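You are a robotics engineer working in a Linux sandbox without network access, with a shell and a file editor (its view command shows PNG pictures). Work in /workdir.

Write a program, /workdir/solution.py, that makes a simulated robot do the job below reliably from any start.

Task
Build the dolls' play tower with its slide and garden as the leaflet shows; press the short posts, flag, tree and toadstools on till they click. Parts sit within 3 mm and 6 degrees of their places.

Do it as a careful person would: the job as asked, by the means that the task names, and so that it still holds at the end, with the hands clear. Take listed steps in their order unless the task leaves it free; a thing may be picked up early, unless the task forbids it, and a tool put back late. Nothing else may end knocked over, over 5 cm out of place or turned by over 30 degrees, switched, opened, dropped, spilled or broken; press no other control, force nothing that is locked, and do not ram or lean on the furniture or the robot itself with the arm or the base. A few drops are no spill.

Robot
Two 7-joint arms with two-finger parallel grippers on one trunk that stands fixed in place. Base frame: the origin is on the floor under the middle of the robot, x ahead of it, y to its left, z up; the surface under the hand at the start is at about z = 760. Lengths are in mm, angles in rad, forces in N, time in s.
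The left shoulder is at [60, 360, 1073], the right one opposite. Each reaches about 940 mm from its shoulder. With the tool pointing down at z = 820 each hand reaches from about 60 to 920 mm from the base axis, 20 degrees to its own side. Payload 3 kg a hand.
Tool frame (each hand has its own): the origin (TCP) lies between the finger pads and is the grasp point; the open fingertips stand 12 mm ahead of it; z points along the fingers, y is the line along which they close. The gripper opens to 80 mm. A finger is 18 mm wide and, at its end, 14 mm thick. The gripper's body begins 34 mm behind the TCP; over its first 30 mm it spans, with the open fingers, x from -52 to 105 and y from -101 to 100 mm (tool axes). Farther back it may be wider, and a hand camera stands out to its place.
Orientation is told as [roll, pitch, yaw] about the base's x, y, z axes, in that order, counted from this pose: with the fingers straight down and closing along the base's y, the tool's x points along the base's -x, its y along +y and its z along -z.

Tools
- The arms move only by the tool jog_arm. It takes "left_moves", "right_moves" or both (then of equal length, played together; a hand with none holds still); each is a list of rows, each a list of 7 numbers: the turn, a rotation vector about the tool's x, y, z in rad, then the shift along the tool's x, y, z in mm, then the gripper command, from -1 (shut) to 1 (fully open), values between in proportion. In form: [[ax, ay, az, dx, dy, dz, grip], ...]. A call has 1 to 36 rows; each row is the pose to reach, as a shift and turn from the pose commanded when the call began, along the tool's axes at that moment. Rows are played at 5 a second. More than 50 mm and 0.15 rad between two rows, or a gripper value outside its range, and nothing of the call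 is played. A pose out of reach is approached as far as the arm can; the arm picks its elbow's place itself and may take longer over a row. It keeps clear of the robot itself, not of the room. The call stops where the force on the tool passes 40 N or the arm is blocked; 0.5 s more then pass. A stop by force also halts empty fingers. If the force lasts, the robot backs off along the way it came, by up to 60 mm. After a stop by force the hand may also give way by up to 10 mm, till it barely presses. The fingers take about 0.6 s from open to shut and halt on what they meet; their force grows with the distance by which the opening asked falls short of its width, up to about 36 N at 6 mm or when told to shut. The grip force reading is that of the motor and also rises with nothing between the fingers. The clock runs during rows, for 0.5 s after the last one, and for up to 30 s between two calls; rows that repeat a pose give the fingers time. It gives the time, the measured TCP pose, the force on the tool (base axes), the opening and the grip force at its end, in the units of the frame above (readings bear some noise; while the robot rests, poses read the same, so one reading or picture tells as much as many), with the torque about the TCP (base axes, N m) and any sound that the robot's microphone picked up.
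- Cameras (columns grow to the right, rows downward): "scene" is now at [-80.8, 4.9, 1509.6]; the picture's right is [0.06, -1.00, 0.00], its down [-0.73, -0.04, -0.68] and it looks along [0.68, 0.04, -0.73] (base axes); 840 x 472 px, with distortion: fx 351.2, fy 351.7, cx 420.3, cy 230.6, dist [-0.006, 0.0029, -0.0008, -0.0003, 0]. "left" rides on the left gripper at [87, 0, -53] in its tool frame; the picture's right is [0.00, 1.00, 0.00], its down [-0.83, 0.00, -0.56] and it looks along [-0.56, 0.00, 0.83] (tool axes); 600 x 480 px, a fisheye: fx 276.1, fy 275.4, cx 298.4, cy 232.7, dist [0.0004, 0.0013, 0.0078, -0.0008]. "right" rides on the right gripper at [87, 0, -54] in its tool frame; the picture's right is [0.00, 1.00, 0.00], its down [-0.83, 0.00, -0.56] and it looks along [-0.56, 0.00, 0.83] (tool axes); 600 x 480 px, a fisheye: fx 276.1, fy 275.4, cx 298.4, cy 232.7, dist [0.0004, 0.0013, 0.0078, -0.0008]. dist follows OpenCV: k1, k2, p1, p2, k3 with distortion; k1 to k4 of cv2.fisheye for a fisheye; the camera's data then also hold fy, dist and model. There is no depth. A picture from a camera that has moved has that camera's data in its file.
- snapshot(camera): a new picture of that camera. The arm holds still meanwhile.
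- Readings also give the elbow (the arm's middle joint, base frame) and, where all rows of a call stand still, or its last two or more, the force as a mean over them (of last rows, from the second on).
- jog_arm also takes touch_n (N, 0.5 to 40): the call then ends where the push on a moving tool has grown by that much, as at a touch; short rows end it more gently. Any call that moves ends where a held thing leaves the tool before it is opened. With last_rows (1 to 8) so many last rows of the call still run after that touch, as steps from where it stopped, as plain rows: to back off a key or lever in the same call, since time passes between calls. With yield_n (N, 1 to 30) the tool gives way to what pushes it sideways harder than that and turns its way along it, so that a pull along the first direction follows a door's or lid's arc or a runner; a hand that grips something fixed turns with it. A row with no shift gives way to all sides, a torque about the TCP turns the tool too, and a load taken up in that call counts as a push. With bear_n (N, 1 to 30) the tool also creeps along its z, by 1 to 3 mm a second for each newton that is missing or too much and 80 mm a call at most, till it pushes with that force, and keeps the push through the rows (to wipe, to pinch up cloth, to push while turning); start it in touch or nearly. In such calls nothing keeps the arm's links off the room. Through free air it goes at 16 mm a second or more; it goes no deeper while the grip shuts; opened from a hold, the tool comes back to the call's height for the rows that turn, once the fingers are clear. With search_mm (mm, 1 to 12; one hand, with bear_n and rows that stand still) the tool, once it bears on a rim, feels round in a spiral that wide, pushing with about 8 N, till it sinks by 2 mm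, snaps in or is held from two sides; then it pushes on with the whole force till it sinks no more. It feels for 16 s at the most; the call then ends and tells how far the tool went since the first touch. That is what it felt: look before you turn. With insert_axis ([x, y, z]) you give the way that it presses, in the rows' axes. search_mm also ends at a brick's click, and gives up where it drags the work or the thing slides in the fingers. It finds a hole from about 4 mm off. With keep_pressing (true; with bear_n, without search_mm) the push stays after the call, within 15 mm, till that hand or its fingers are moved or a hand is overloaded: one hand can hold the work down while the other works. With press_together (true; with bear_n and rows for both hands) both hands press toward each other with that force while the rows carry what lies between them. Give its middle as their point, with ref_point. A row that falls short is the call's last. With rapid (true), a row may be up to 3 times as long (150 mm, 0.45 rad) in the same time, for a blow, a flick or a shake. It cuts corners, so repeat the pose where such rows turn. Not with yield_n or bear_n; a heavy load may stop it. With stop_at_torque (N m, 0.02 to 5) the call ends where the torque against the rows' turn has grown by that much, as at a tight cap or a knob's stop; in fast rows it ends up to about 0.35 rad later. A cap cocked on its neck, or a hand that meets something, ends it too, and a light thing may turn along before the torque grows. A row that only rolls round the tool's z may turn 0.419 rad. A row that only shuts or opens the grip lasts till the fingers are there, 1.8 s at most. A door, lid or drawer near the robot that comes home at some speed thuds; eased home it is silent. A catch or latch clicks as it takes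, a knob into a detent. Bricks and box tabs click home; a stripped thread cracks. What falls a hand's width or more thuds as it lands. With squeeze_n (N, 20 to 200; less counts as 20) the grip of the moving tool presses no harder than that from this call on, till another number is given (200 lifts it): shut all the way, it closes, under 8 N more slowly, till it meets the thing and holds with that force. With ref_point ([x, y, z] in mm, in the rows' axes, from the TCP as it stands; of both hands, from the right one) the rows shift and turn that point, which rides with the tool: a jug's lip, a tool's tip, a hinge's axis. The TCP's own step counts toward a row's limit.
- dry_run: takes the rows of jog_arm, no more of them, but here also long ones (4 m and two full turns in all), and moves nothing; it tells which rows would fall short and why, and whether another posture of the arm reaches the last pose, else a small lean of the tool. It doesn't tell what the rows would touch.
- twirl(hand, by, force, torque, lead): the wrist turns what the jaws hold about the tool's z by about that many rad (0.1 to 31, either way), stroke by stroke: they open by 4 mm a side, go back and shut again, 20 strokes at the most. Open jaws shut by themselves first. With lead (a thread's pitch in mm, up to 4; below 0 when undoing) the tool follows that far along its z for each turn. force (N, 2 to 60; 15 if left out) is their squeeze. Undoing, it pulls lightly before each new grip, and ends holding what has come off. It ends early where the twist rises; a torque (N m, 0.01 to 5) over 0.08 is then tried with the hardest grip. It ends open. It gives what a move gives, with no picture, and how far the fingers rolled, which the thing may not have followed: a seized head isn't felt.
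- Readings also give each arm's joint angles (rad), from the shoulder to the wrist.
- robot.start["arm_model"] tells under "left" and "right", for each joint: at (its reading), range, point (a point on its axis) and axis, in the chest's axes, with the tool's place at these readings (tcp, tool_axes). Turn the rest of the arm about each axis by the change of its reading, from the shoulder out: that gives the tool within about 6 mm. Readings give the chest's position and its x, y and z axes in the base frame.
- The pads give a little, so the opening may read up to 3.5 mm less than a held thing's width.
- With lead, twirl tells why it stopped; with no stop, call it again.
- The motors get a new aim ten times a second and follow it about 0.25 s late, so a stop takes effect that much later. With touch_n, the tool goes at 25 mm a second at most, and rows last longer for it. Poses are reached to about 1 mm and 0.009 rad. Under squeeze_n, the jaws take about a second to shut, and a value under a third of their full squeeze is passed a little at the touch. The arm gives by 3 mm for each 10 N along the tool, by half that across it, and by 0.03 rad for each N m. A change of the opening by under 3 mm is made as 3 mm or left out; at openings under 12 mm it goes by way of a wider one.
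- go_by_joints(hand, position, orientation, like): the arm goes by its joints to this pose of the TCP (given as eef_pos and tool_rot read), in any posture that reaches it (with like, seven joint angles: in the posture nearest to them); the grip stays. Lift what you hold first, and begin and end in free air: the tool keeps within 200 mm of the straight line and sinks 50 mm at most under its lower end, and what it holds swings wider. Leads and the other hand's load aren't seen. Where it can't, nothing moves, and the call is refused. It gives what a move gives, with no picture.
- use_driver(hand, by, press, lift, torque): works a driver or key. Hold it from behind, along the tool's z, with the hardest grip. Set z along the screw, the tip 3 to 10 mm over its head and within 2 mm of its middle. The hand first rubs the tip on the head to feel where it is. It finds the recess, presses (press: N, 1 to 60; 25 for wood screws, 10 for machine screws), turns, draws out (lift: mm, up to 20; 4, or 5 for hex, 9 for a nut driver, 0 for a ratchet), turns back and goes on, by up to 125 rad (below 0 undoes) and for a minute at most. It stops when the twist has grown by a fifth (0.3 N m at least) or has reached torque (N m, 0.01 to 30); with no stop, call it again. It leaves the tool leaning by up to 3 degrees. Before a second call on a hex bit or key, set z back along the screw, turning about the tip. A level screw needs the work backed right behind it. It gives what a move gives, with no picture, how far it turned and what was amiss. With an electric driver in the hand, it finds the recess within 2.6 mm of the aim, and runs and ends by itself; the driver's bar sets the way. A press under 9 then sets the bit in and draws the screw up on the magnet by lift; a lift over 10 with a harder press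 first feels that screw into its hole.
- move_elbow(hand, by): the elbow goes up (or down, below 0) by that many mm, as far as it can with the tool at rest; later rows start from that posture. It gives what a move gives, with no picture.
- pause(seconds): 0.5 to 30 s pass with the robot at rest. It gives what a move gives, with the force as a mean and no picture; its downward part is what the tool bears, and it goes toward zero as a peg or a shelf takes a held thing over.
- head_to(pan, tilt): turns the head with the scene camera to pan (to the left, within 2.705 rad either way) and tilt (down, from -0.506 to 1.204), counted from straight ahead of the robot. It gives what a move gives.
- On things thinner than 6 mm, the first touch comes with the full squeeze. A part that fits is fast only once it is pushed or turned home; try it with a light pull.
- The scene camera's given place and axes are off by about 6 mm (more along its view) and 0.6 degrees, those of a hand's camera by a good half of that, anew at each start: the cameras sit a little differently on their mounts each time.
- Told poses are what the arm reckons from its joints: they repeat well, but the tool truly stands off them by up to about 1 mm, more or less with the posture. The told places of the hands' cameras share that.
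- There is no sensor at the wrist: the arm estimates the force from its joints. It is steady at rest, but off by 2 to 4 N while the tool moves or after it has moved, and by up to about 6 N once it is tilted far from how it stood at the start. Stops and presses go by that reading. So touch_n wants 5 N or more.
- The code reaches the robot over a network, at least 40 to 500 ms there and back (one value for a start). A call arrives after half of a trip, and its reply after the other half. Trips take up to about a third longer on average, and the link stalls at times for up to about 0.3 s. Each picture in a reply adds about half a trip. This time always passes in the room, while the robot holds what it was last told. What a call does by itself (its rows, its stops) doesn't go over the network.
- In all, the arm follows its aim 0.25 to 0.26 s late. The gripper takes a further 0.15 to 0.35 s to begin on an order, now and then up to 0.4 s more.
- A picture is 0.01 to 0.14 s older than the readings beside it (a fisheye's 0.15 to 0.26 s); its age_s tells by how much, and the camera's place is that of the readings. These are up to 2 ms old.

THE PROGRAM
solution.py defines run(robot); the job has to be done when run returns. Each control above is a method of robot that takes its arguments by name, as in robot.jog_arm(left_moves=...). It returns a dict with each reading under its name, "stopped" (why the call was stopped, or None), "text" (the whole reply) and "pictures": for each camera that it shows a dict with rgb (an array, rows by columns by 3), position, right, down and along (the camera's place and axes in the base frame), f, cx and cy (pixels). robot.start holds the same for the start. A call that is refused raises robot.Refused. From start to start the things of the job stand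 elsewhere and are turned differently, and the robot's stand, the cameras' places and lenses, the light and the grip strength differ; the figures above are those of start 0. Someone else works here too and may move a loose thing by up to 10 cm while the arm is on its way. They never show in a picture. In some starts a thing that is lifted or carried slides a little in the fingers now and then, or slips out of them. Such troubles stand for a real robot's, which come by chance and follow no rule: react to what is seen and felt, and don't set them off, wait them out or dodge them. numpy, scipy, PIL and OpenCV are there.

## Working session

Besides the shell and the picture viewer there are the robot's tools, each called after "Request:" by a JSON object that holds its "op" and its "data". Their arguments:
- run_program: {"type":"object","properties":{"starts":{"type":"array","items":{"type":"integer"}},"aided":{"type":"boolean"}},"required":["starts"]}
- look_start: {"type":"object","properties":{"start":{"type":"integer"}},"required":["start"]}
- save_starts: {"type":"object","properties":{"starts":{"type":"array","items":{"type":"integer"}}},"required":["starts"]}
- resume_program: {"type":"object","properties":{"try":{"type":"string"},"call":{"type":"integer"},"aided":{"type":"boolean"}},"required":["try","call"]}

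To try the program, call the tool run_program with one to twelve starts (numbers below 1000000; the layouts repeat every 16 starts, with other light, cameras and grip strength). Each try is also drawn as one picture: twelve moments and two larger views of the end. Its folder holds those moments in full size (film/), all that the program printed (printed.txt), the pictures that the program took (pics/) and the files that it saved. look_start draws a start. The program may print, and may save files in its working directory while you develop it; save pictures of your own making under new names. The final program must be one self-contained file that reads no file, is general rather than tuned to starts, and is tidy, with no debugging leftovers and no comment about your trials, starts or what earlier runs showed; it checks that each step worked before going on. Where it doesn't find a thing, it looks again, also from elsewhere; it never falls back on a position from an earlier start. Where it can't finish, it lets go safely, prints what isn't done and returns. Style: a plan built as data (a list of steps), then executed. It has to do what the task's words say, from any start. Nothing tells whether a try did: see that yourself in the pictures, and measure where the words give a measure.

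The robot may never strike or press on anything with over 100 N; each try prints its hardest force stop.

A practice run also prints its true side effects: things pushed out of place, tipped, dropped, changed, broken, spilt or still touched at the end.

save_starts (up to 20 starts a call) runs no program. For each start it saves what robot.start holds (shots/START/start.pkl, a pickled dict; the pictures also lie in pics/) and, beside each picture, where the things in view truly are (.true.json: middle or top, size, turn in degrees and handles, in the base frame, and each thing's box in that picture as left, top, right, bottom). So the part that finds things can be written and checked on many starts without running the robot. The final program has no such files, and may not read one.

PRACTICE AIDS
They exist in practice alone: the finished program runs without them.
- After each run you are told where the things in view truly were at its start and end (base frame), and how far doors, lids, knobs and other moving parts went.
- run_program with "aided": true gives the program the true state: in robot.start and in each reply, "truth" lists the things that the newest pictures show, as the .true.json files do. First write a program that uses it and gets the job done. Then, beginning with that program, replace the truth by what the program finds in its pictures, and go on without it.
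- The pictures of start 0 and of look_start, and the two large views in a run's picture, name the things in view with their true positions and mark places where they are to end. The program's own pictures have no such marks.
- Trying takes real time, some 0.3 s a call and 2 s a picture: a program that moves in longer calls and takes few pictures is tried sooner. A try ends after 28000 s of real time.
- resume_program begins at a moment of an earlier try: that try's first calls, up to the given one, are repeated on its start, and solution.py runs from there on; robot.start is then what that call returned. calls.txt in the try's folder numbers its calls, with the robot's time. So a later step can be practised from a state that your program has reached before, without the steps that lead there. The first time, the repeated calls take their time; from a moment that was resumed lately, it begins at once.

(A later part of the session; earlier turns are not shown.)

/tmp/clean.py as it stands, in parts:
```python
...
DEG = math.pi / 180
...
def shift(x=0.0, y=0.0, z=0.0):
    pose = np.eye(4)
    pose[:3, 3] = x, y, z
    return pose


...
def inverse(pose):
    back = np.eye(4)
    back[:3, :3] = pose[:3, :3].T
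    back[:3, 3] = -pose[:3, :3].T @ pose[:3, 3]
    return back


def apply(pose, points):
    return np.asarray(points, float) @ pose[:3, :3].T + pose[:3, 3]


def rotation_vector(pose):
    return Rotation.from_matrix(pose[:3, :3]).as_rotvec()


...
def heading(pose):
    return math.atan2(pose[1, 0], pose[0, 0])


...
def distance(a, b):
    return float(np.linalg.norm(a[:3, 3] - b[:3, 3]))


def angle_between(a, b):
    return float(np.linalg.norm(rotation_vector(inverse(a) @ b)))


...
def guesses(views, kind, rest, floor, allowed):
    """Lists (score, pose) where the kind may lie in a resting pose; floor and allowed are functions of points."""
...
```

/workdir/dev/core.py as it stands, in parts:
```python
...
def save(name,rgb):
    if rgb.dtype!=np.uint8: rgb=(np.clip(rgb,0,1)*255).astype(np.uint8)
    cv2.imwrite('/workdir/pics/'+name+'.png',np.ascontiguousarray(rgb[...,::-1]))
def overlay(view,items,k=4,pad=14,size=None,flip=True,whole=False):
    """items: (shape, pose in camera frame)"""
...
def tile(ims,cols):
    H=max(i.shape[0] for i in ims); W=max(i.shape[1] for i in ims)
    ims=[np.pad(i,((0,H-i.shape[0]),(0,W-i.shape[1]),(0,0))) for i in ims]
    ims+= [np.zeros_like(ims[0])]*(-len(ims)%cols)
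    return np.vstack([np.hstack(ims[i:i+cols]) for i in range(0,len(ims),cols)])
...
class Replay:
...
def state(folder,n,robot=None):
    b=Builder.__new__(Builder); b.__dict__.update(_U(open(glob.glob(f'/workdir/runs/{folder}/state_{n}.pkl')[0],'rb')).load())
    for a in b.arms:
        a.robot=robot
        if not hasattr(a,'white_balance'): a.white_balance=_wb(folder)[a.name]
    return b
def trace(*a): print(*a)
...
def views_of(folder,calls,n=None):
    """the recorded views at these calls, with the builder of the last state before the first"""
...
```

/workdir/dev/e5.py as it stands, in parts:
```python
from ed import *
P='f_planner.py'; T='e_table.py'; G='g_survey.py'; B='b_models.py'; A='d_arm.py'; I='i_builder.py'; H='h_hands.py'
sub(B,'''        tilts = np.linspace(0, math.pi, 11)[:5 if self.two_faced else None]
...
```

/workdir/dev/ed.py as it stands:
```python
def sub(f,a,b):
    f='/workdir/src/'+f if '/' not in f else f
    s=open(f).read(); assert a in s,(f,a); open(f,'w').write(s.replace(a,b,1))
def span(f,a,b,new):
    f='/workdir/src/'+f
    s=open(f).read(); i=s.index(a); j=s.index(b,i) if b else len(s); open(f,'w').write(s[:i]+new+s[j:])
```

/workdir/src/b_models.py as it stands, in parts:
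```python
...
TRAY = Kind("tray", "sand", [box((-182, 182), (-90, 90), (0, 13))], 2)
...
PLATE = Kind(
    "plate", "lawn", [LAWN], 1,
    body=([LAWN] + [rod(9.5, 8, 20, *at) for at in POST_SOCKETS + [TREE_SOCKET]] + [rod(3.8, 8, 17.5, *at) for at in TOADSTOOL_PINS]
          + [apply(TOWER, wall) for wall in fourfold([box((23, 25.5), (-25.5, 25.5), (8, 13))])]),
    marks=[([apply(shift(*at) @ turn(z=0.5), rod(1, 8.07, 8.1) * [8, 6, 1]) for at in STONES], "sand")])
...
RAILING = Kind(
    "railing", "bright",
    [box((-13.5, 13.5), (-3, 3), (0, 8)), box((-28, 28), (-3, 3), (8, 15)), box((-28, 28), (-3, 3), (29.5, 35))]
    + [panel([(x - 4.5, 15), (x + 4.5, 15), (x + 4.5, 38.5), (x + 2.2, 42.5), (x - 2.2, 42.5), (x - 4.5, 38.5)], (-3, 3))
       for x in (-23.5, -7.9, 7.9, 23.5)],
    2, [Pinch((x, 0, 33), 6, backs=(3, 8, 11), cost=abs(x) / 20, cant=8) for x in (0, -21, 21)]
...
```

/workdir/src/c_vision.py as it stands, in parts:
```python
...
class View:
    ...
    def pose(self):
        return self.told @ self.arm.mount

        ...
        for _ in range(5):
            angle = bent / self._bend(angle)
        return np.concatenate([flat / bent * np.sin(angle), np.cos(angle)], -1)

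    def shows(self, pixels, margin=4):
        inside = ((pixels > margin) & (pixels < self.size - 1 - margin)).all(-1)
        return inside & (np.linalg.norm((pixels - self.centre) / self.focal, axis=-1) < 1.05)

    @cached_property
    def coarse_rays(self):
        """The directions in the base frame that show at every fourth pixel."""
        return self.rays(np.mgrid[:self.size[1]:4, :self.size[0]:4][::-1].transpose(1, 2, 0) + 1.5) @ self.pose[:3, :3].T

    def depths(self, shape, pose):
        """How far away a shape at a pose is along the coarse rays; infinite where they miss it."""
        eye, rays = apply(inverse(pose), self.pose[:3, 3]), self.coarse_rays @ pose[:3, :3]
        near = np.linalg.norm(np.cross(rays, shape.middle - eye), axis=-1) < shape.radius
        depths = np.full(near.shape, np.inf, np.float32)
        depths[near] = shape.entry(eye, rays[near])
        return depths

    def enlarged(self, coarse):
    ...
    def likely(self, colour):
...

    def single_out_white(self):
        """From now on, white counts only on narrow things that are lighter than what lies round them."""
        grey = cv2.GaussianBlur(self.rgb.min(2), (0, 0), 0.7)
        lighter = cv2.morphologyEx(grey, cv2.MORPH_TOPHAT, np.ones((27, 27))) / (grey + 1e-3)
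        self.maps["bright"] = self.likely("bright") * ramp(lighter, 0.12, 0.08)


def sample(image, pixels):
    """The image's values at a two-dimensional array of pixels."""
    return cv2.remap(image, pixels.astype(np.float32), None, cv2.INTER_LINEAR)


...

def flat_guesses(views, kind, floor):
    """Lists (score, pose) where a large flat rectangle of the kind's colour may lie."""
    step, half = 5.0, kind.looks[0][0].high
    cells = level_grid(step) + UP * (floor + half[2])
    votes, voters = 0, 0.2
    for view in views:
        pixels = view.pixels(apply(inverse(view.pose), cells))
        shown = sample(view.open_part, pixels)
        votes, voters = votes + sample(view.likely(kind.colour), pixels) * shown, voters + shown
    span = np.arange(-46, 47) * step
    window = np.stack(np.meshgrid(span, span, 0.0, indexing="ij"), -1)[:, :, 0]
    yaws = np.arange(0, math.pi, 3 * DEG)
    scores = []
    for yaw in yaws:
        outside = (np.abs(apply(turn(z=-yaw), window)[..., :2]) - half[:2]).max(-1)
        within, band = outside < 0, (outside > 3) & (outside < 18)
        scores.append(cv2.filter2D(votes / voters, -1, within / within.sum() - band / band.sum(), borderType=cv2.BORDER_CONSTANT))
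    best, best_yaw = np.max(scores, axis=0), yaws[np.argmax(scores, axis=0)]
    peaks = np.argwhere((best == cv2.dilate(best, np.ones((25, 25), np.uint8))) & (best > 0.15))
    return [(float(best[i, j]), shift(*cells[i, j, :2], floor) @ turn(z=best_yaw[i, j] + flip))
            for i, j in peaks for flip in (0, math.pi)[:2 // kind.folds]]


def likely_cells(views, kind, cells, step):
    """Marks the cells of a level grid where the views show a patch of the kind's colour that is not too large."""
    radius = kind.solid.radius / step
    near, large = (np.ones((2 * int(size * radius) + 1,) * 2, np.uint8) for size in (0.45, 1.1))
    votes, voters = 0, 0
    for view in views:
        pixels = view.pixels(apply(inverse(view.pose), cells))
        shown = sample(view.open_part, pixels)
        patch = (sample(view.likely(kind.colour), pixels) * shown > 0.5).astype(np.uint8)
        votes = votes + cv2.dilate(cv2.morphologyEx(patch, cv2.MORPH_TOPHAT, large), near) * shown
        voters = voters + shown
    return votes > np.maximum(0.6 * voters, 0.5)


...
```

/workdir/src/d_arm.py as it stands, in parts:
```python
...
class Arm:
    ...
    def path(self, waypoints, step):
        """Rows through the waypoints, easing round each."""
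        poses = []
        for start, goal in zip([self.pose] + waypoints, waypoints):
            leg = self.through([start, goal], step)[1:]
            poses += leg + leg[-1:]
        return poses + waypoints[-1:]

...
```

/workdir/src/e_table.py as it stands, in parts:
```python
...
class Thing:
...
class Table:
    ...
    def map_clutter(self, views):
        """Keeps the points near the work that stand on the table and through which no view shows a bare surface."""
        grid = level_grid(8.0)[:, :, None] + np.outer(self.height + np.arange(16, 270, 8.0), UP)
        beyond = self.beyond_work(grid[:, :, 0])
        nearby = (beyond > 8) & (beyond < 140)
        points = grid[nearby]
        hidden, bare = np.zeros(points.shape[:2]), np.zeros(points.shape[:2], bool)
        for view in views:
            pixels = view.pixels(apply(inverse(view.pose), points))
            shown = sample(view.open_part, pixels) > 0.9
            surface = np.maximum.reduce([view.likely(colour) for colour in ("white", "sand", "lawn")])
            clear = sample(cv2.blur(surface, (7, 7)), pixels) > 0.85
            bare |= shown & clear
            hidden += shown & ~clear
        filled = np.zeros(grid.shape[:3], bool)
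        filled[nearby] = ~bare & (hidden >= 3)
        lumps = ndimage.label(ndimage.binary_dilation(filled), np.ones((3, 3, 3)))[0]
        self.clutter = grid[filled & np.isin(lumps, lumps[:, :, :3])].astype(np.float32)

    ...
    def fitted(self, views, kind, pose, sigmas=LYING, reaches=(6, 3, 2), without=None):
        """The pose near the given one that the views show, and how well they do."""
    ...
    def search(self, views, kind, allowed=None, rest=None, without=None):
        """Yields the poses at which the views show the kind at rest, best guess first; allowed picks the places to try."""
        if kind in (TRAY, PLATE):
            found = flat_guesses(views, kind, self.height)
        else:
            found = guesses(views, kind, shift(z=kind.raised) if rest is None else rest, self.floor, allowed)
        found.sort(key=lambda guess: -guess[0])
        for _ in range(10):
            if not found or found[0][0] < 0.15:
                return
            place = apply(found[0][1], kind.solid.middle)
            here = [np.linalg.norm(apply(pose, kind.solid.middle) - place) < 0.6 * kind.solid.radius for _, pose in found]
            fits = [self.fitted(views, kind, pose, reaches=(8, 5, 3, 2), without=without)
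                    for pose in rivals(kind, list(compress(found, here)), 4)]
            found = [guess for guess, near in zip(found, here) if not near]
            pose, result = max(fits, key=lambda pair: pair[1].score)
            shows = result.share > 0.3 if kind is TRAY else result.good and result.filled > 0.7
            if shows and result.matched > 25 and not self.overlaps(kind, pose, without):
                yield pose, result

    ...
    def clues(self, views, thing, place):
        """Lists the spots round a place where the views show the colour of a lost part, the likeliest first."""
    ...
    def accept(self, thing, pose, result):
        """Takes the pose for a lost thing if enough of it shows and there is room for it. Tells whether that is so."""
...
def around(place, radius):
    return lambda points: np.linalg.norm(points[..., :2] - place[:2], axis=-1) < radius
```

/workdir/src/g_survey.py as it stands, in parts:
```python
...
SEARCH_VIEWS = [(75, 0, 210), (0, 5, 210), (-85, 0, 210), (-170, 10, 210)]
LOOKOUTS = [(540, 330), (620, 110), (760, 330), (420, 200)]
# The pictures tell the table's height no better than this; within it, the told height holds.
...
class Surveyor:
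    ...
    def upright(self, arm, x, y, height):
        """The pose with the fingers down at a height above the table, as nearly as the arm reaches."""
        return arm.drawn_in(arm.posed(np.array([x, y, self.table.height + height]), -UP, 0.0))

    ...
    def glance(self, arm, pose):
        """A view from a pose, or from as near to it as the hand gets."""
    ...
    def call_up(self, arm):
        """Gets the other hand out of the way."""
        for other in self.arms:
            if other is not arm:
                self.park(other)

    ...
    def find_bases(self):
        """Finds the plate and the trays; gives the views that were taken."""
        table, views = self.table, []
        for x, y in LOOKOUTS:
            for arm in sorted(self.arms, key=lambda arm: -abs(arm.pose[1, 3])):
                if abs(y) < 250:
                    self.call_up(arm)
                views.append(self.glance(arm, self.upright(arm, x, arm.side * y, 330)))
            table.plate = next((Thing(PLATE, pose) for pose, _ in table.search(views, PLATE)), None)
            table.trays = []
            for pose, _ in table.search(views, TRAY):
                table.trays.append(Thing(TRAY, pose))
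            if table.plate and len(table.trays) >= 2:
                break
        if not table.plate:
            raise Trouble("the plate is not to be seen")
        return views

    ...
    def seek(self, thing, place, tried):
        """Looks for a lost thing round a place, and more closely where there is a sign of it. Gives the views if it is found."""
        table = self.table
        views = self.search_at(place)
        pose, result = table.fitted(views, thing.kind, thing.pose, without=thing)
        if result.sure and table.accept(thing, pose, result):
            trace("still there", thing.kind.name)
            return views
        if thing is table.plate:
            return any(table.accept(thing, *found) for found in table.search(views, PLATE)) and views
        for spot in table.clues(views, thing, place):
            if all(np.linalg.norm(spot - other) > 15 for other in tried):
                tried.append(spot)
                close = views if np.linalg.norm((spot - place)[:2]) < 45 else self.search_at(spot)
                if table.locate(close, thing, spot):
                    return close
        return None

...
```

View /workdir/pics/v.png

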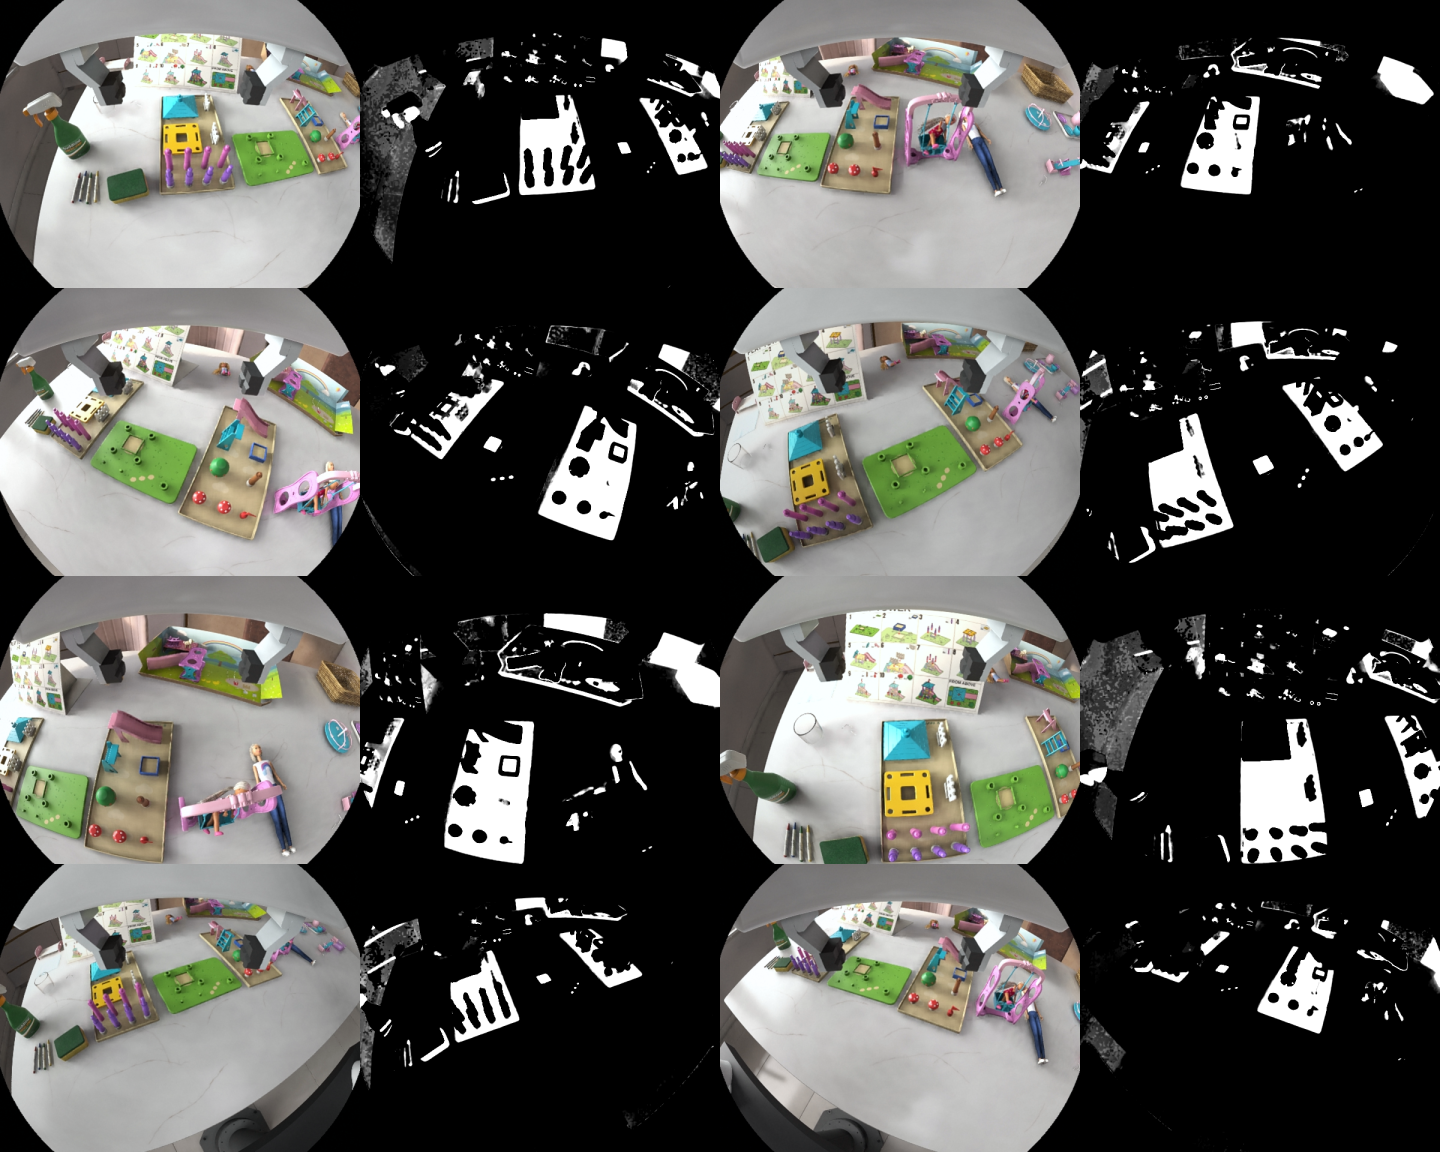

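```bash
cd /workdir; cp -r src old/src_021; cd dev; cat ed.py; python - <<'E'
from ed import *
sub('c_vision.py','''    def single_out_white(self):''','''    @cached_property
    def bare(self):
        """How likely each pixel shows the table, a tray or the plate."""
        return np.maximum.reduce([self.likely(colour) for colour in ("white", "sand", "lawn")])

    def single_out_white(self):''')
sub('c_vision.py','''    votes, voters = 0, 0.2
    for view in views:
        pixels = view.pixels(apply(inverse(view.pose), cells))
        shown = sample(view.open_part, pixels)
        votes, voters = votes + sample(view.likely(kind.colour), pixels) * shown, voters + shown
    span''','''    votes, voters = 0.1, 0.2
    for view in views:
        pixels = view.pixels(apply(inverse(view.pose), cells))
        shown = sample(view.open_part, pixels)
        votes, voters = votes + sample(view.likely(kind.colour), pixels) * shown, voters + sample(view.bare, pixels) * shown
    span''')
sub('e_table.py','''            surface = np.maximum.reduce([view.likely(colour) for colour in ("white", "sand", "lawn")])
            clear = sample(cv2.blur(surface, (7, 7)), pixels) > 0.85''','''            clear = sample(cv2.blur(view.bare, (7, 7)), pixels) > 0.85''')
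E
cat > t61.py <<'E'
from core import *
for d in sorted(glob.glob('/workdir/runs/0[12]*_start*'),reverse=True):
    f=os.path.basename(d)
    if not os.path.exists(d+'/rec.pkl') or int(f[:3])<int(sys.argv[1]): continue
    R=Replay(f)
    if R.start.get('clock',1)>0.5: continue
    calls=[k+1 for k,l in enumerate(R.log) if l[0]=='snapshot'][:2]
    try: b,vs=views_of(f,calls)
    except Exception as e: print(f,e); continue
    for a in b.arms: a.mount=np.eye(4)
    T=Table(); out=[]
    for kind in (TRAY,PLATE):
        g=sorted(flat_guesses(vs,kind,760.),key=lambda x:-x[0])[::1 if kind is TRAY else 2]
        for s,p in g[:4]:
            q,r=T.fitted(vs,kind,p,reaches=(8,5,3,2))
            ref=min(distance(p,t.pose) for t in (b.table.trays if kind is TRAY else [b.table.plate]))
            out.append(f'{kind.name[0]} {s:.2f} d{ref:.0f} s{r.share:.2f}')
    print(f,' | '.join(out),flush=True)
E
python t61.py 16
```

```text
def sub(f,a,b):
    f='/workdir/src/'+f if '/' not in f else f
    s=open(f).read(); assert a in s,(f,a); open(f,'w').write(s.replace(a,b,1))
def span(f,a,b,new):
    f='/workdir/src/'+f
    s=open(f).read(); i=s.index(a); j=s.index(b,i) if b else len(s); open(f,'w').write(s[:i]+new+s[j:])
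021_start48 t 0.58 d4 s0.63 | t 0.50 d8 s0.47 | t 0.30 d371 s0.10 | t 0.28 d373 s0.00 | p 0.82 d2 s0.66 | p 0.26 d805 s0.08 | p 0.26 d507 s0.00 | p 0.26 d716 s0.00
021_start47 t 0.55 d7 s0.73 | t 0.49 d3 s0.54 | t 0.27 d444 s0.00 | t 0.27 d500 s0.00 | p 0.84 d4 s0.57 | p 0.26 d590 s0.00 | p 0.26 d697 s0.00 | p 0.22 d432 s0.00
021_start46 t 0.55 d12 s0.76 | t 0.44 d462 s0.23 | t 0.31 d558 s0.37 | t 0.28 d531 s0.00 | p 0.80 d11 s0.62 | p 0.26 d700 s0.00 | p 0.26 d635 s0.00 | p 0.26 d292 s0.08
021_start45 t 0.57 d2 s0.78 | t 0.48 d8 s0.47 | t 0.32 d340 s0.07 | t 0.28 d300 s0.00 | p 0.81 d5 s0.73 | p 0.26 d564 s0.00 | p 0.26 d738 s0.00 | p 0.24 d335 s0.01
021_start44 t 0.60 d6 s0.61 | t 0.51 d8 s0.57 | t 0.27 d489 s0.00 | t 0.27 d541 s0.00 | p 0.83 d5 s0.62 | p 0.26 d626 s0.00 | p 0.26 d693 s0.00 | p 0.21 d533 s0.00
021_start43 t 0.56 d5 s0.74 | t 0.43 d9 s0.55 | t 0.33 d361 s0.05 | t 0.28 d401 s0.00 | p 0.77 d4 s0.62 | p 0.26 d540 s0.00 | p 0.26 d670 s0.00 | p 0.25 d462 s0.15
021_start40 t 0.53 d9 s0.69 | t 0.44 d22 s0.32 | t 0.32 d120 s0.37 | t 0.28 d543 s0.00 | p 0.75 d3 s0.63 | p 0.27 d271 s0.03 | p 0.26 d757 s0.00 | p 0.26 d608 s0.00
021_start39 t 0.56 d7 s0.75 | t 0.41 d24 s0.48 | t 0.29 d113 s0.31 | t 0.28 d441 s0.00 | p 0.76 d1 s0.63 | p 0.26 d588 s0.00 | p 0.26 d691 s0.00 | p 0.22 d428 s0.00
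020_start31 t 0.53 d6 s0.70 | t 0.41 d14 s0.47 | t 0.28 d500 s0.00 | t 0.27 d443 s0.00 | p 0.82 d7 s0.62 | p 0.26 d697 s0.00 | p 0.26 d590 s0.00 | p 0.24 d641 s0.02
020_start30 t 0.54 d3 s0.73 | t 0.51 d8 s0.60 | t 0.27 d485 s0.00 | t 0.27 d529 s0.00 | p 0.83 d3 s0.58 | p 0.26 d635 s0.00 | p 0.26 d699 s0.00 | p 0.25 d294 s0.06
020_start28 t 0.53 d7 s0.74 | t 0.44 d11 s0.50 | t 0.28 d541 s0.00 | t 0.27 d488 s0.00 | p 0.80 d3 s0.67 | p 0.26 d694 s0.00 | p 0.26 d625 s0.00 | p 0.22 d530 s0.00
020_start27 t 0.57 d6 s0.73 | t 0.45 d11 s0.59 | t 0.33 d359 s0.07 | t 0.27 d400 s0.00 | p 0.82 d2 s0.69 | p 0.26 d461 s0.10 | p 0.26 d538 s0.00 | p 0.26 d672 s0.00
020_start26 t 0.54 d9 s0.68 | t 0.46 d27 s0.26 | t 0.33 d365 s0.13 | t 0.28 d399 s0.00 | p 0.81 d8 s0.49 | p 0.27 d381 s0.08 | p 0.26 d587 s0.00 | p 0.26 d678 s0.00
020_start20 t 0.50 d5 s0.61 | t 0.49 d7 s0.56 | t 0.29 d351 s0.07 | t 0.27 d500 s0.00 | p 0.83 d5 s0.50 | p 0.26 d696 s0.00 | p 0.26 d595 s0.00 | p 0.22 d347 s0.01
019_start42 t 0.57 d7 s0.72 | t 0.50 d11 s0.49 | t 0.33 d372 s0.10 | t 0.28 d399 s0.00 | p 0.84 d3 s0.75 | p 0.27 d367 s0.01 | p 0.27 d587 s0.00 | p 0.26 d677 s0.00
019_start35 t 0.57 d3 s0.75 | t 0.47 d4 s0.63 | t 0.28 d488 s0.00 | t 0.27 d464 s0.00 | p 0.79 d1 s0.60 | p 0.26 d691 s0.00 | p 0.26 d678 s0.00 | p 0.22 d270 s0.02
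018_start31 t 0.53 d6 s0.70 | t 0.41 d14 s0.47 | t 0.28 d500 s0.00 | t 0.27 d443 s0.00 | p 0.82 d7 s0.62 | p 0.26 d697 s0.00 | p 0.26 d590 s0.00 | p 0.24 d641 s0.02
018_start30 t 0.54 d3 s0.72 | t 0.50 d8 s0.61 | t 0.27 d485 s0.00 | t 0.27 d529 s0.00 | p 0.83 d3 s0.58 | p 0.26 d699 s0.00 | p 0.26 d635 s0.00 | p 0.25 d294 s0.06
018_start29 t 0.56 d2 s0.75 | t 0.48 d7 s0.57 | t 0.30 d332 s0.09 | t 0.27 d372 s0.00 | p 0.81 d4 s0.75 | p 0.26 d737 s0.00 | p 0.26 d563 s0.00 | p 0.25 d337 s0.01
018_start28 t 0.54 d7 s0.73 | t 0.44 d29 s0.52 | t 0.27 d541 s0.00 | t 0.27 d488 s0.00 | p 0.80 d3 s0.67 | p 0.26 d694 s0.00 | p 0.26 d625 s0.00 | p 0.21 d538 s0.00
018_start27 t 0.56 d6 s0.73 | t 0.45 d11 s0.58 | t 0.33 d359 s0.07 | t 0.27 d400 s0.00 | p 0.82 d2 s0.70 | p 0.26 d457 s0.08 | p 0.26 d538 s0.00 | p 0.26 d672 s0.00
018_start26 t 0.54 d9 s0.68 | t 0.46 d27 s0.26 | t 0.33 d365 s0.13 | t 0.28 d399 s0.00 | p 0.81 d8 s0.49 | p 0.27 d381 s0.08 | p 0.26 d587 s0.00 | p 0.26 d678 s0.00
017_start25 t 0.53 d8 s0.71 | t 0.47 d23 s0.39 | t 0.28 d504 s0.00 | t 0.28 d504 s0.00 | p 0.74 d6 s0.75 | p 0.26 d634 s0.00 | p 0.26 d650 s0.00 | p 0.22 d345 s0.02
017_start24 t 0.52 d12 s0.39 | t 0.42 d29 s0.31 | t 0.31 d115 s0.24 | t 0.28 d419 s0.00 | p 0.67 d3 s0.41 | p 0.27 d606 s0.00 | p 0.26 d757 s0.00 | p 0.26 d272 s0.04
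017_start22 t 0.55 d8 s0.73 | t 0.47 d15 s0.17 | t 0.28 d490 s0.00 | t 0.28 d443 s0.00 | p 0.81 d5 s0.56 | p 0.26 d675 s0.00 | p 0.26 d604 s0.00 | p 0.24 d371 s0.08
017_start19 t 0.59 d7 s0.55 | t 0.48 d9 s0.59 | t 0.35 d121 s0.32 | t 0.28 d487 s0.00 | p 0.84 d6 s0.71 | p 0.26 d690 s0.00 | p 0.26 d680 s0.00 | p 0.23 d270 s0.00
017_start18 t 0.58 d6 s0.65 | t 0.45 d14 s0.57 | t 0.28 d549 s0.00 | t 0.27 d417 s0.00 | p 0.82 d6 s0.77 | p 0.26 d718 s0.00 | p 0.26 d516 s0.00 | p 0.21 d541 s0.00
017_start1 t 0.56 d11 s0.58 | t 0.55 d8 s0.71 | t 0.27 d457 s0.00 | t 0.27 d466 s0.00 | p 0.83 d2 s0.69 | p 0.26 d660 s0.00 | p 0.26 d694 s0.00 | p 0.21 d541 s0.00
016_start5 t 0.57 d7 s0.78 | t 0.40 d25 s0.51 | t 0.30 d116 s0.14 | t 0.27 d503 s0.00 | p 0.80 d6 s0.71 | p 0.26 d626 s0.00 | p 0.26 d668 s0.00 | p 0.22 d465 s0.00
016_start3 t 0.52 d4 s0.56 | t 0.52 d3 s0.67 | t 0.28 d466 s0.00 | t 0.27 d486 s0.00 | p 0.83 d3 s0.61 | p 0.26 d681 s0.00 | p 0.26 d690 s0.00 | p 0.23 d265 s0.01
016_start2 t 0.55 d8 s0.63 | t 0.50 d10 s0.61 | t 0.28 d416 s0.00 | t 0.27 d549 s0.00 | p 0.82 d2 s0.81 | p 0.26 d518 s0.00 | p 0.26 d716 s0.00 | p 0.22 d357 s0.00
016_start1 t 0.56 d11 s0.53 | t 0.56 d8 s0.70 | t 0.28 d466 s0.00 | t 0.27 d457 s0.00 | p 0.83 d2 s0.69 | p 0.26 d694 s0.00 | p 0.26 d659 s0.00 | p 0.22 d545 s0.00
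```

```bash
cd /workdir/dev; cat > t61.py <<'E'
from core import *
import inspect
src=open('/workdir/src/c_vision.py').read(); i=src.index('def flat_guesses'); body=src[i:src.index('def likely_cells')]
V={}
for nm,pr in (('a','0.1, 0.2'),('b','0.08, 0.1'),('c','0.18, 0.2')):
    exec(body.replace('0.1, 0.2',pr)); V[nm]=flat_guesses
for d in sorted(glob.glob('/workdir/runs/0[12]*_start*'),reverse=True):
    f=os.path.basename(d)
    if not os.path.exists(d+'/rec.pkl') or int(f[:3]) not in (17,20,21): continue
    R=Replay(f)
    if R.start.get('clock',1)>0.5: continue
    calls=[k+1 for k,l in enumerate(R.log) if l[0]=='snapshot'][:2]
    b,vs=views_of(f,calls)
    for a in b.arms: a.mount=np.eye(4)
    T=Table(); out=[]; kind=TRAY
    for nm,fg in V.items():
        g=sorted(fg(vs,kind,760.),key=lambda x:-x[0])
        for s,p in g[1:3]:
            q,r=T.fitted(vs,kind,p,(12,12,1,.003,.003,.1),reaches=(16,10,5,3))
            ref=[min(distance(x,t.pose) for t in b.table.trays) for x in (p,q)]
            out.append(f'{nm} {s:.2f} d{ref[0]:.0f}>{ref[1]:.0f} s{r.share:.2f}')
    print(f,' | '.join(out),flush=True)
E
python t61.py
```

```text
021_start48 a 0.50 d8>4 s0.48 | a 0.30 d371>354 s0.13 | b 0.58 d8>4 s0.48 | b 0.44 d373>373 s0.00 | c 0.56 d8>4 s0.48 | c 0.50 d373>373 s0.00
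021_start47 a 0.49 d3>2 s0.57 | a 0.27 d444>444 s0.00 | b 0.59 d3>2 s0.57 | b 0.44 d444>444 s0.00 | c 0.58 d3>2 s0.57 | c 0.49 d444>444 s0.00
021_start46 a 0.44 d462>479 s0.33 | a 0.31 d558>587 s0.38 | b 0.47 d462>479 s0.33 | b 0.44 d531>531 s0.00 | c 0.50 d531>531 s0.00 | c 0.50 d840>840 s0.00
021_start45 a 0.48 d8>4 s0.50 | a 0.32 d340>323 s0.15 | b 0.57 d4>4 s0.50 | b 0.44 d300>300 s0.00 | c 0.57 d4>4 s0.50 | c 0.50 d300>300 s0.00
021_start44 a 0.51 d8>4 s0.56 | a 0.27 d489>489 s0.00 | b 0.60 d8>4 s0.56 | b 0.44 d489>489 s0.00 | c 0.59 d8>4 s0.56 | c 0.49 d489>489 s0.00
021_start43 a 0.43 d9>4 s0.47 | a 0.33 d361>363 s0.09 | b 0.50 d9>4 s0.47 | b 0.44 d401>401 s0.00 | c 0.50 d7>3 s0.46 | c 0.50 d401>401 s0.00
021_start40 a 0.44 d22>4 s0.59 | a 0.32 d120>132 s0.45 | b 0.50 d10>4 s0.60 | b 0.44 d543>543 s0.00 | c 0.50 d543>543 s0.00 | c 0.49 d10>4 s0.60
021_start39 a 0.41 d24>8 s0.49 | a 0.29 d113>122 s0.29 | b 0.49 d24>8 s0.49 | b 0.44 d441>441 s0.00 | c 0.50 d441>441 s0.00 | c 0.49 d498>498 s0.00
020_start31 a 0.41 d14>5 s0.50 | a 0.28 d500>500 s0.00 | b 0.51 d12>5 s0.49 | b 0.44 d500>500 s0.00 | c 0.50 d12>5 s0.49 | c 0.49 d500>500 s0.00
020_start30 a 0.51 d8>3 s0.60 | a 0.27 d485>485 s0.00 | b 0.58 d8>3 s0.60 | b 0.44 d485>485 s0.00 | c 0.57 d8>3 s0.60 | c 0.49 d485>485 s0.00
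020_start28 a 0.44 d11>5 s0.52 | a 0.28 d541>541 s0.00 | b 0.53 d11>5 s0.52 | b 0.44 d541>541 s0.00 | c 0.53 d11>5 s0.52 | c 0.50 d541>541 s0.00
020_start27 a 0.45 d11>4 s0.56 | a 0.33 d359>367 s0.10 | b 0.53 d8>4 s0.55 | b 0.44 d400>400 s0.00 | c 0.52 d8>4 s0.55 | c 0.49 d400>400 s0.00
020_start26 a 0.46 d27>6 s0.50 | a 0.33 d365>352 s0.15 | b 0.52 d27>6 s0.50 | b 0.44 d399>399 s0.00 | c 0.50 d27>6 s0.50 | c 0.50 d399>399 s0.00
020_start20 a 0.49 d7>1 s0.58 | a 0.29 d351>375 s0.10 | b 0.57 d5>4 s0.66 | b 0.44 d500>500 s0.00 | c 0.54 d5>4 s0.66 | c 0.49 d500>500 s0.00
017_start25 a 0.47 d23>4 s0.62 | a 0.28 d504>504 s0.00 | b 0.56 d5>4 s0.62 | b 0.44 d504>504 s0.00 | c 0.56 d5>4 s0.62 | c 0.50 d504>504 s0.00
017_start24 a 0.42 d29>4 s0.39 | a 0.31 d115>128 s0.27 | b 0.49 d5>4 s0.39 | b 0.45 d419>419 s0.00 | c 0.50 d419>419 s0.00 | c 0.49 d542>542 s0.00
017_start22 a 0.47 d15>4 s0.61 | a 0.28 d490>490 s0.00 | b 0.55 d5>4 s0.61 | b 0.44 d490>490 s0.00 | c 0.54 d5>4 s0.61 | c 0.50 d490>490 s0.00
017_start19 a 0.48 d9>5 s0.57 | a 0.35 d121>129 s0.29 | b 0.58 d9>5 s0.57 | b 0.44 d487>487 s0.00 | c 0.57 d9>5 s0.57 | c 0.50 d487>487 s0.00
017_start18 a 0.45 d14>3 s0.57 | a 0.28 d549>549 s0.00 | b 0.52 d14>3 s0.57 | b 0.44 d549>549 s0.00 | c 0.50 d14>3 s0.57 | c 0.50 d549>549 s0.00
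017_start1 a 0.55 d8>2 s0.69 | a 0.27 d457>457 s0.00 | b 0.62 d8>2 s0.69 | b 0.44 d457>457 s0.00 | c 0.59 d8>2 s0.69 | c 0.49 d457>457 s0.00
```

```bash
cd /workdir/dev; python - <<'E'
from ed import *
sub('c_vision.py','''    votes, voters = 0.1, 0.2
    for view in views:
        pixels = view.pixels(apply(inverse(view.pose), cells))
        shown = sample(view.open_part, pixels)
        votes, voters = votes + sample(view.likely(kind.colour), pixels) * shown, voters + sample(view.bare, pixels) * shown
''','''    votes, voters = 0, 0.1
    for view in views:
        pixels = view.pixels(apply(inverse(view.pose), cells))
        shown = sample(view.open_part, pixels)
        votes += sample(view.likely(kind.colour) - 0.8 * view.bare, pixels) * shown
        voters += sample(view.bare, pixels) * shown
''')
E
cat > t62.py <<'E'
from core import *
b=state('020_start30',sorted(int(f.split('state_')[1][:-4]) for f in glob.glob('/workdir/runs/020_start30/state_*.pkl'))[0]); print([(t.pose[:3,3],heading(t.pose)/DEG) for t in b.table.trays])
b,vs=views_of('021_start46',[2,4,7,10,12,14,17,20],57)
for a in b.arms: a.mount=np.eye(4)
T=Table()
for n in (2,4,8):
    g=sorted(flat_guesses(vs[:n],TRAY,760.),key=lambda x:-x[0])[:4]
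    for s,p in g:
        q,r=T.fitted(vs[:n],TRAY,p,(12,12,1,.003,.003,.1),reaches=(16,10,5,3)); print(n,round(s,2),p[:2,3],round(heading(p)/DEG),q[:3,3],round(heading(q)/DEG),round(r.share,2),round(r.filled,2),round(r.matched))
        if n==2 and q[1,3]>100 and s>.3: Q=q
save('v',tile([overlay(v,[(TRAY.solid,inverse(v.pose)@Q)],size=(500,500)) for v in (vs[0],vs[3],vs[5])],3))
E
python t62.py
```

```text
[(array([ 761.92, -207.83,  760.  ]), -0.04445114328592533), (array([763.09, 287.27, 760.  ]), 179.89694001634504)]
2 0.61 [ 755. -215.] 0 [ 760.43 -212.97  759.42] 0 0.76 0.84 652
2 0.47 [755. 255.] 0 [760.43 271.88 760.09] 0 0.33 0.36 262
2 0.37 [655. 340.] 96 [669.87 372.56 758.01] 90 0.38 0.55 266
2 0.28 [ 275. -365.] 90 [ 275. -365.  760.] 90 0.0 0.0 0
4 0.63 [ 755. -210.] 3 [ 761.56 -211.07  759.09] 0 0.62 0.88 1139
4 0.53 [755. 275.] 177 [763.46 283.77 755.93] 180 0.54 0.72 955
4 0.26 [ 270. -395.] 90 [ 270. -395.  760.] 90 0.0 0.0 0
4 0.26 [270. 400.] 90 [270. 400. 760.] 90 0.0 0.0 0
8 0.63 [ 755. -210.] 0 [ 760.53 -211.16  759.8 ] 0 0.68 0.87 2318
8 0.54 [755. 275.] 177 [764.16 283.61 755.77] 180 0.58 0.69 1852
```

View /workdir/pics/v.png

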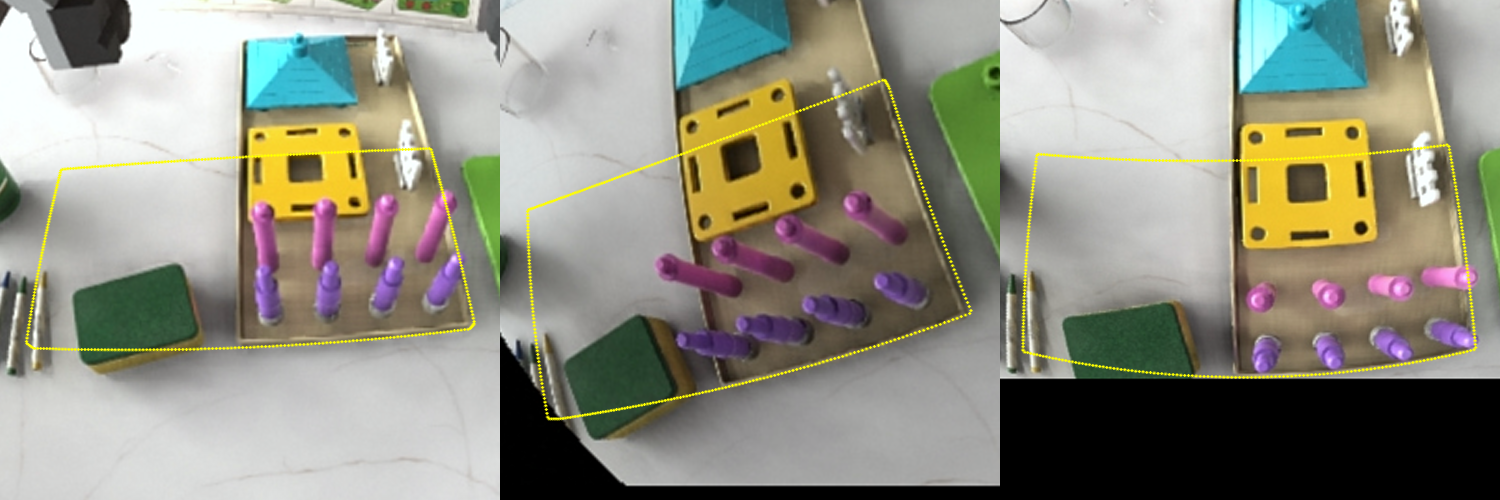

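```bash
cd /workdir/dev; python - <<'E'
from ed import *
sub('e_table.py','''        if kind in (TRAY, PLATE):
            found = flat_guesses(views, kind, self.height)
        else:
            found = guesses(views, kind, shift(z=kind.raised) if rest is None else rest, self.floor, allowed)
''','''        if kind in (TRAY, PLATE):
            found, reaches = flat_guesses(views, kind, self.height), (16, 10, 5, 3, 2)
        else:
            found, reaches = guesses(views, kind, shift(z=kind.raised) if rest is None else rest, self.floor, allowed), (8, 5, 3, 2)
''')
sub('e_table.py','''self.fitted(views, kind, pose, reaches=(8, 5, 3, 2), without=without)
                    for pose in rivals''','''self.fitted(views, kind, pose, reaches=reaches, without=without)
                    for pose in rivals''')
sub('g_survey.py','LOOKOUTS = [(540, 330), (620, 110), (760, 330), (420, 200)]','''# Where the hands look out from, ahead and to their own side: at first, and if that was not enough.
LOOKOUTS = [[(540, 330), (620, 110)], [(760, 330), (420, 200)]]
TRAY_COUNT = 2''')
span('g_survey.py','''        for x, y in LOOKOUTS:''','''        if not table.plate:''','''        for lookouts in LOOKOUTS:
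            for x, y in lookouts:
                for arm in sorted(self.arms, key=lambda arm: -abs(arm.pose[1, 3])):
                    if abs(y) < 250:
                        self.call_up(arm)
                    views.append(self.glance(arm, self.upright(arm, x, arm.side * y, 330)))
            table.plate = next((Thing(PLATE, pose) for pose, _ in table.search(views, PLATE)), None)
            table.trays = []
            for pose, _ in islice(table.search(views, TRAY), TRAY_COUNT):
                table.trays.append(Thing(TRAY, pose))
            if table.plate and len(table.trays) == TRAY_COUNT:
                break
''')
sub('g_survey.py','''        for spot in table.clues(views, thing, place):''','''        if thing.kind is not RAILING:
            for pose, result in table.search(views, thing.kind, around(place, 200), without=thing):
                if result.sure and result.share > 0.75 and table.accept(thing, pose, result):
                    trace("upright", thing.kind.name, pose[:3, 3], round(result.share, 2))
                    return views
        for spot in table.clues(views, thing, place):''')
E
cat > t61.py <<'E'
from core import *
for d in sorted(glob.glob('/workdir/runs/0[12]*_start*'),reverse=True):
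    f=os.path.basename(d)
    if not os.path.exists(d+'/rec.pkl') or int(f[:3]) not in (17,19,20,21): continue
    R=Replay(f)
    if R.start.get('clock',1)>0.5: continue
    calls=[k+1 for k,l in enumerate(R.log) if l[0]=='snapshot'][:4]
    b,vs=views_of(f,calls)
    for a in b.arms: a.mount=np.eye(4)
    T=Table(); out=[]
    for p,r in T.search(vs,TRAY):
        T.trays.append(Thing(TRAY,p)); out.append(f'd{min(distance(p,t.pose) for t in b.table.trays):.0f} s{r.share:.2f} f{r.filled:.2f}')
    for p,r in T.search(vs,PLATE): out.append(f'P d{distance(p,b.table.plate.pose):.0f} a{angle_between(p,b.table.plate.pose):.2f} s{r.share:.2f} f{r.filled:.2f}')
    print(f,' | '.join(out),flush=True)
E
python t61.py
```

```text
021_start48 d1 s0.65 f0.86 | d2 s0.46 f0.74 | d129 s0.51 f0.66 | d459 s0.52 f0.57 | P d3 a0.00 s0.79 f0.94
021_start47 d3 s0.58 f0.83 | d6 s0.49 f0.71 | P d2 a0.02 s0.71 f0.94
021_start46 d4 s0.62 f0.87 | d490 s0.55 f0.71 | P d5 a0.00 s0.86 f0.94
021_start45 d5 s0.30 f0.66 | d1 s0.67 f0.81 | d444 s0.45 f0.66
021_start44 d4 s0.59 f0.80 | d5 s0.43 f0.77 | P d7 a0.01 s0.60 f0.79
021_start43 d4 s0.65 f0.79 | d3 s0.54 f0.72 | d429 s0.50 f0.63 | P d3 a0.01 s0.68 f0.89
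021_start40 d5 s0.69 f0.88 | d4 s0.48 f0.69 | P d3 a0.01 s0.62 f0.88
021_start39 d8 s0.41 f0.67 | d6 s0.63 f0.81 | P d6 a0.01 s0.64 f0.90
020_start31 d3 s0.61 f0.81 | d4 s0.41 f0.63 | P d3 a0.01 s0.71 f0.94
020_start30 d5 s0.45 f0.66 | d8 s0.41 f0.85 | P d6 a0.00 s0.64 f0.85
020_start28 d6 s0.41 f0.66 | d3 s0.51 f0.81 | P d4 a0.00 s0.65 f0.81
020_start27 d2 s0.63 f0.85 | d3 s0.55 f0.72 | d444 s0.44 f0.59 | P d1 a0.00 s0.70 f0.97
020_start26 d6 s0.59 f0.89 | d5 s0.45 f0.68 | d453 s0.31 f0.55 | P d5 a0.00 s0.67 f0.89
020_start20 d2 s0.48 f0.70 | d2 s0.56 f0.88 | P d3 a0.01 s0.75 f0.93
019_start42 d5 s0.46 f0.71 | d3 s0.67 f0.87 | d447 s0.49 f0.62 | P d5 a0.01 s0.72 f0.96
019_start35 d6 s0.48 f0.70 | d1 s0.72 f0.82 | P d3 a0.01 s0.51 f0.84
017_start25 d2 s0.44 f0.75 | d7 s0.65 f0.88 | P d4 a0.01 s0.71 f0.90
017_start24 d8 s0.59 f0.83 | d5 s0.41 f0.68 | P d6 a0.01 s0.58 f0.73
017_start22 d5 s0.43 f0.75 | d3 s0.63 f0.88 | d473 s0.31 f0.42 | P d3 a0.01 s0.72 f0.95
017_start19 d5 s0.58 f0.86 | d5 s0.44 f0.63 | P d2 a0.00 s0.63 f0.89
017_start18 d1 s0.67 f0.85 | d3 s0.60 f0.72 | d465 s0.45 f0.48 | P d4 a0.00 s0.84 f0.94
017_start1 d8 s0.31 f0.63 | d5 s0.63 f0.85 | P d8 a0.00 s0.55 f0.86
```

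```bash
cd /workdir/dev; cat > t63.py <<'E'
from core import *
for f in ['021_start45','021_start46','019_start35','017_start1','021_start44']:
    R=Replay(f)
    for n in (2,4):
        calls=[k+1 for k,l in enumerate(R.log) if l[0]=='snapshot'][:n]
        b,vs=views_of(f,calls)
        print(f,calls,[ (a.mount[:3,3].round(1),(rotation_vector(a.mount)/DEG).round(2)) for a in b.arms])
        for a in b.arms: a.mount=np.eye(4)
        T=Table()
        g=sorted(flat_guesses(vs,PLATE,760.),key=lambda x:-x[0])[:2]
        for s,p in g:
            q,r=T.fitted(vs,PLATE,p,reaches=(16,10,5,3,2)); print('  ',round(s,2),f'd{distance(q,b.table.plate.pose):.0f} a{angle_between(q,b.table.plate.pose):.2f} s{r.share:.2f} f{r.filled:.2f} score {r.score:.0f}')
        for s,p in sorted(flat_guesses(vs,TRAY,760.),key=lambda x:-x[0])[:4]: print('     tray',round(s,2),p[:2,3],round(heading(p)/DEG))
E
python t63.py
```

```text
021_start45 [2, 4] [(array([ 3. , -1.1, -6.6]), array([ 0.23, -0.33,  0.76])), (array([-1.4,  0.9, -0.8]), array([ 0.09,  0.51, -0.13]))]
   0.85 d2 a0.00 s0.73 f0.82 score 450
   0.85 d2 a3.14 s0.56 f0.67 score 219
     tray 0.64 [ 670. -360.] 3
     tray 0.57 [660. 135.] 3
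     tray 0.28 [270. 385.] 90
     tray 0.27 [ 275. -365.] 90
021_start45 [2, 4, 7, 9] [(array([ 3. , -1.1, -6.6]), array([ 0.23, -0.33,  0.76])), (array([-1.4,  0.9, -0.8]), array([ 0.09,  0.51, -0.13]))]
   0.87 d5 a0.01 s0.44 f0.77 score 466
   0.87 d5 a3.13 s0.33 f0.58 score 201
     tray 0.59 [660. 130.] 3
     tray 0.58 [ 670. -360.] 3
     tray 0.28 [ 265. -365.] 90
     tray 0.28 [270. 385.] 90
021_start46 [2, 4] [(array([ 0.5,  2.3, -1.8]), array([0.31, 0.38, 0.15])), (array([-0.2,  0.3, -3.4]), array([-0.47,  0.5 , -0.02]))]
   0.85 d7 a3.14 s0.62 f0.68 score 250
   0.85 d7 a0.00 s0.84 f0.87 score 591
     tray 0.61 [ 755. -215.] 0
     tray 0.47 [755. 255.] 0
     tray 0.37 [655. 340.] 96
     tray 0.28 [ 275. -365.] 90
021_start46 [2, 4, 7, 10] [(array([ 0.5,  2.3, -1.8]), array([0.31, 0.38, 0.15])), (array([-0.2,  0.3, -3.4]), array([-0.47,  0.5 , -0.02]))]
   0.89 d6 a3.14 s0.60 f0.73 score 595
   0.89 d5 a0.00 s0.86 f0.94 score 1636
     tray 0.63 [ 755. -210.] 3
     tray 0.53 [755. 275.] 177
     tray 0.26 [ 270. -395.] 90
     tray 0.26 [270. 400.] 90
019_start35 [2, 4] [(array([-2.1, -2. , -2.5]), array([ 0.18, -0.02, -0.04])), (array([ 0. , -0.2, -3.5]), array([-0.2 , -0.49,  0.38]))]
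   0.83 d5 a3.14 s0.60 f0.71 score 240
   0.83 d2 a0.01 s0.65 f0.84 score 338
     tray 0.63 [ 720. -260.] 3
     tray 0.56 [730. 235.] 177
     tray 0.37 [ 630. -335.] 93
     tray 0.28 [ 270. -360.] 90
019_start35 [2, 4, 7, 9] [(array([-2.1, -2. , -2.5]), array([ 0.18, -0.02, -0.04])), (array([ 0. , -0.2, -3.5]), array([-0.2 , -0.49,  0.38]))]
   0.86 d3 a3.13 s0.40 f0.67 score 338
   0.86 d3 a0.01 s0.51 f0.84 score 663
     tray 0.62 [730. 230.] 177
     tray 0.6 [ 720. -260.] 3
     tray 0.39 [ 635. -335.] 93
     tray 0.28 [ 270. -360.] 90
017_start1 [2, 4] [(array([ 4. ,  1.2, -4.9]), array([-0.29,  0.25, -0.11])), (array([-2.1,  1.8,  3.1]), array([ 0.15,  0.39, -0.08]))]
   0.87 d2 a3.14 s0.69 f0.77 score 350
   0.87 d2 a0.00 s0.86 f0.93 score 672
     tray 0.65 [700. 230.] 177
     tray 0.62 [ 705. -265.] 3
     tray 0.39 [ 620. -335.] 93
     tray 0.28 [ 270. -380.] 90
017_start1 [2, 4, 7, 9] [(array([ 4. ,  1.2, -4.9]), array([-0.29,  0.25, -0.11])), (array([-2.1,  1.8,  3.1]), array([ 0.15,  0.39, -0.08]))]
   0.88 d9 a3.14 s0.45 f0.70 score 410
   0.88 d8 a0.00 s0.55 f0.86 score 765
     tray 0.64 [700. 230.] 177
     tray 0.61 [ 705. -260.] 3
     tray 0.39 [ 620. -335.] 93
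     tray 0.28 [ 270. -380.] 90
021_start44 [2, 4] [(array([ 2.6, -3.4,  3.6]), array([ 0.02, -0.12, -0.12])), (array([-2.7,  1.4, -4.6]), array([ 0.07,  0.01, -0.03]))]
   0.87 d6 a3.14 s0.62 f0.76 score 299
   0.87 d6 a0.01 s0.72 f0.93 score 479
     tray 0.66 [ 755. -275.] 177
     tray 0.6 [755. 170.] 177
     tray 0.28 [ 270. -380.] 90
     tray 0.28 [270. 385.] 90
021_start44 [2, 4, 7, 9] [(array([ 2.6, -3.4,  3.6]), array([ 0.02, -0.12, -0.12])), (array([-2.7,  1.4, -4.6]), array([ 0.07,  0.01, -0.03]))]
   0.88 d7 a3.13 s0.47 f0.63 score 441
   0.88 d7 a0.01 s0.60 f0.79 score 897
     tray 0.65 [ 760. -275.] 177
     tray 0.64 [755. 170.] 177
     tray 0.28 [ 270. -380.] 90
     tray 0.28 [270. 385.] 90
```

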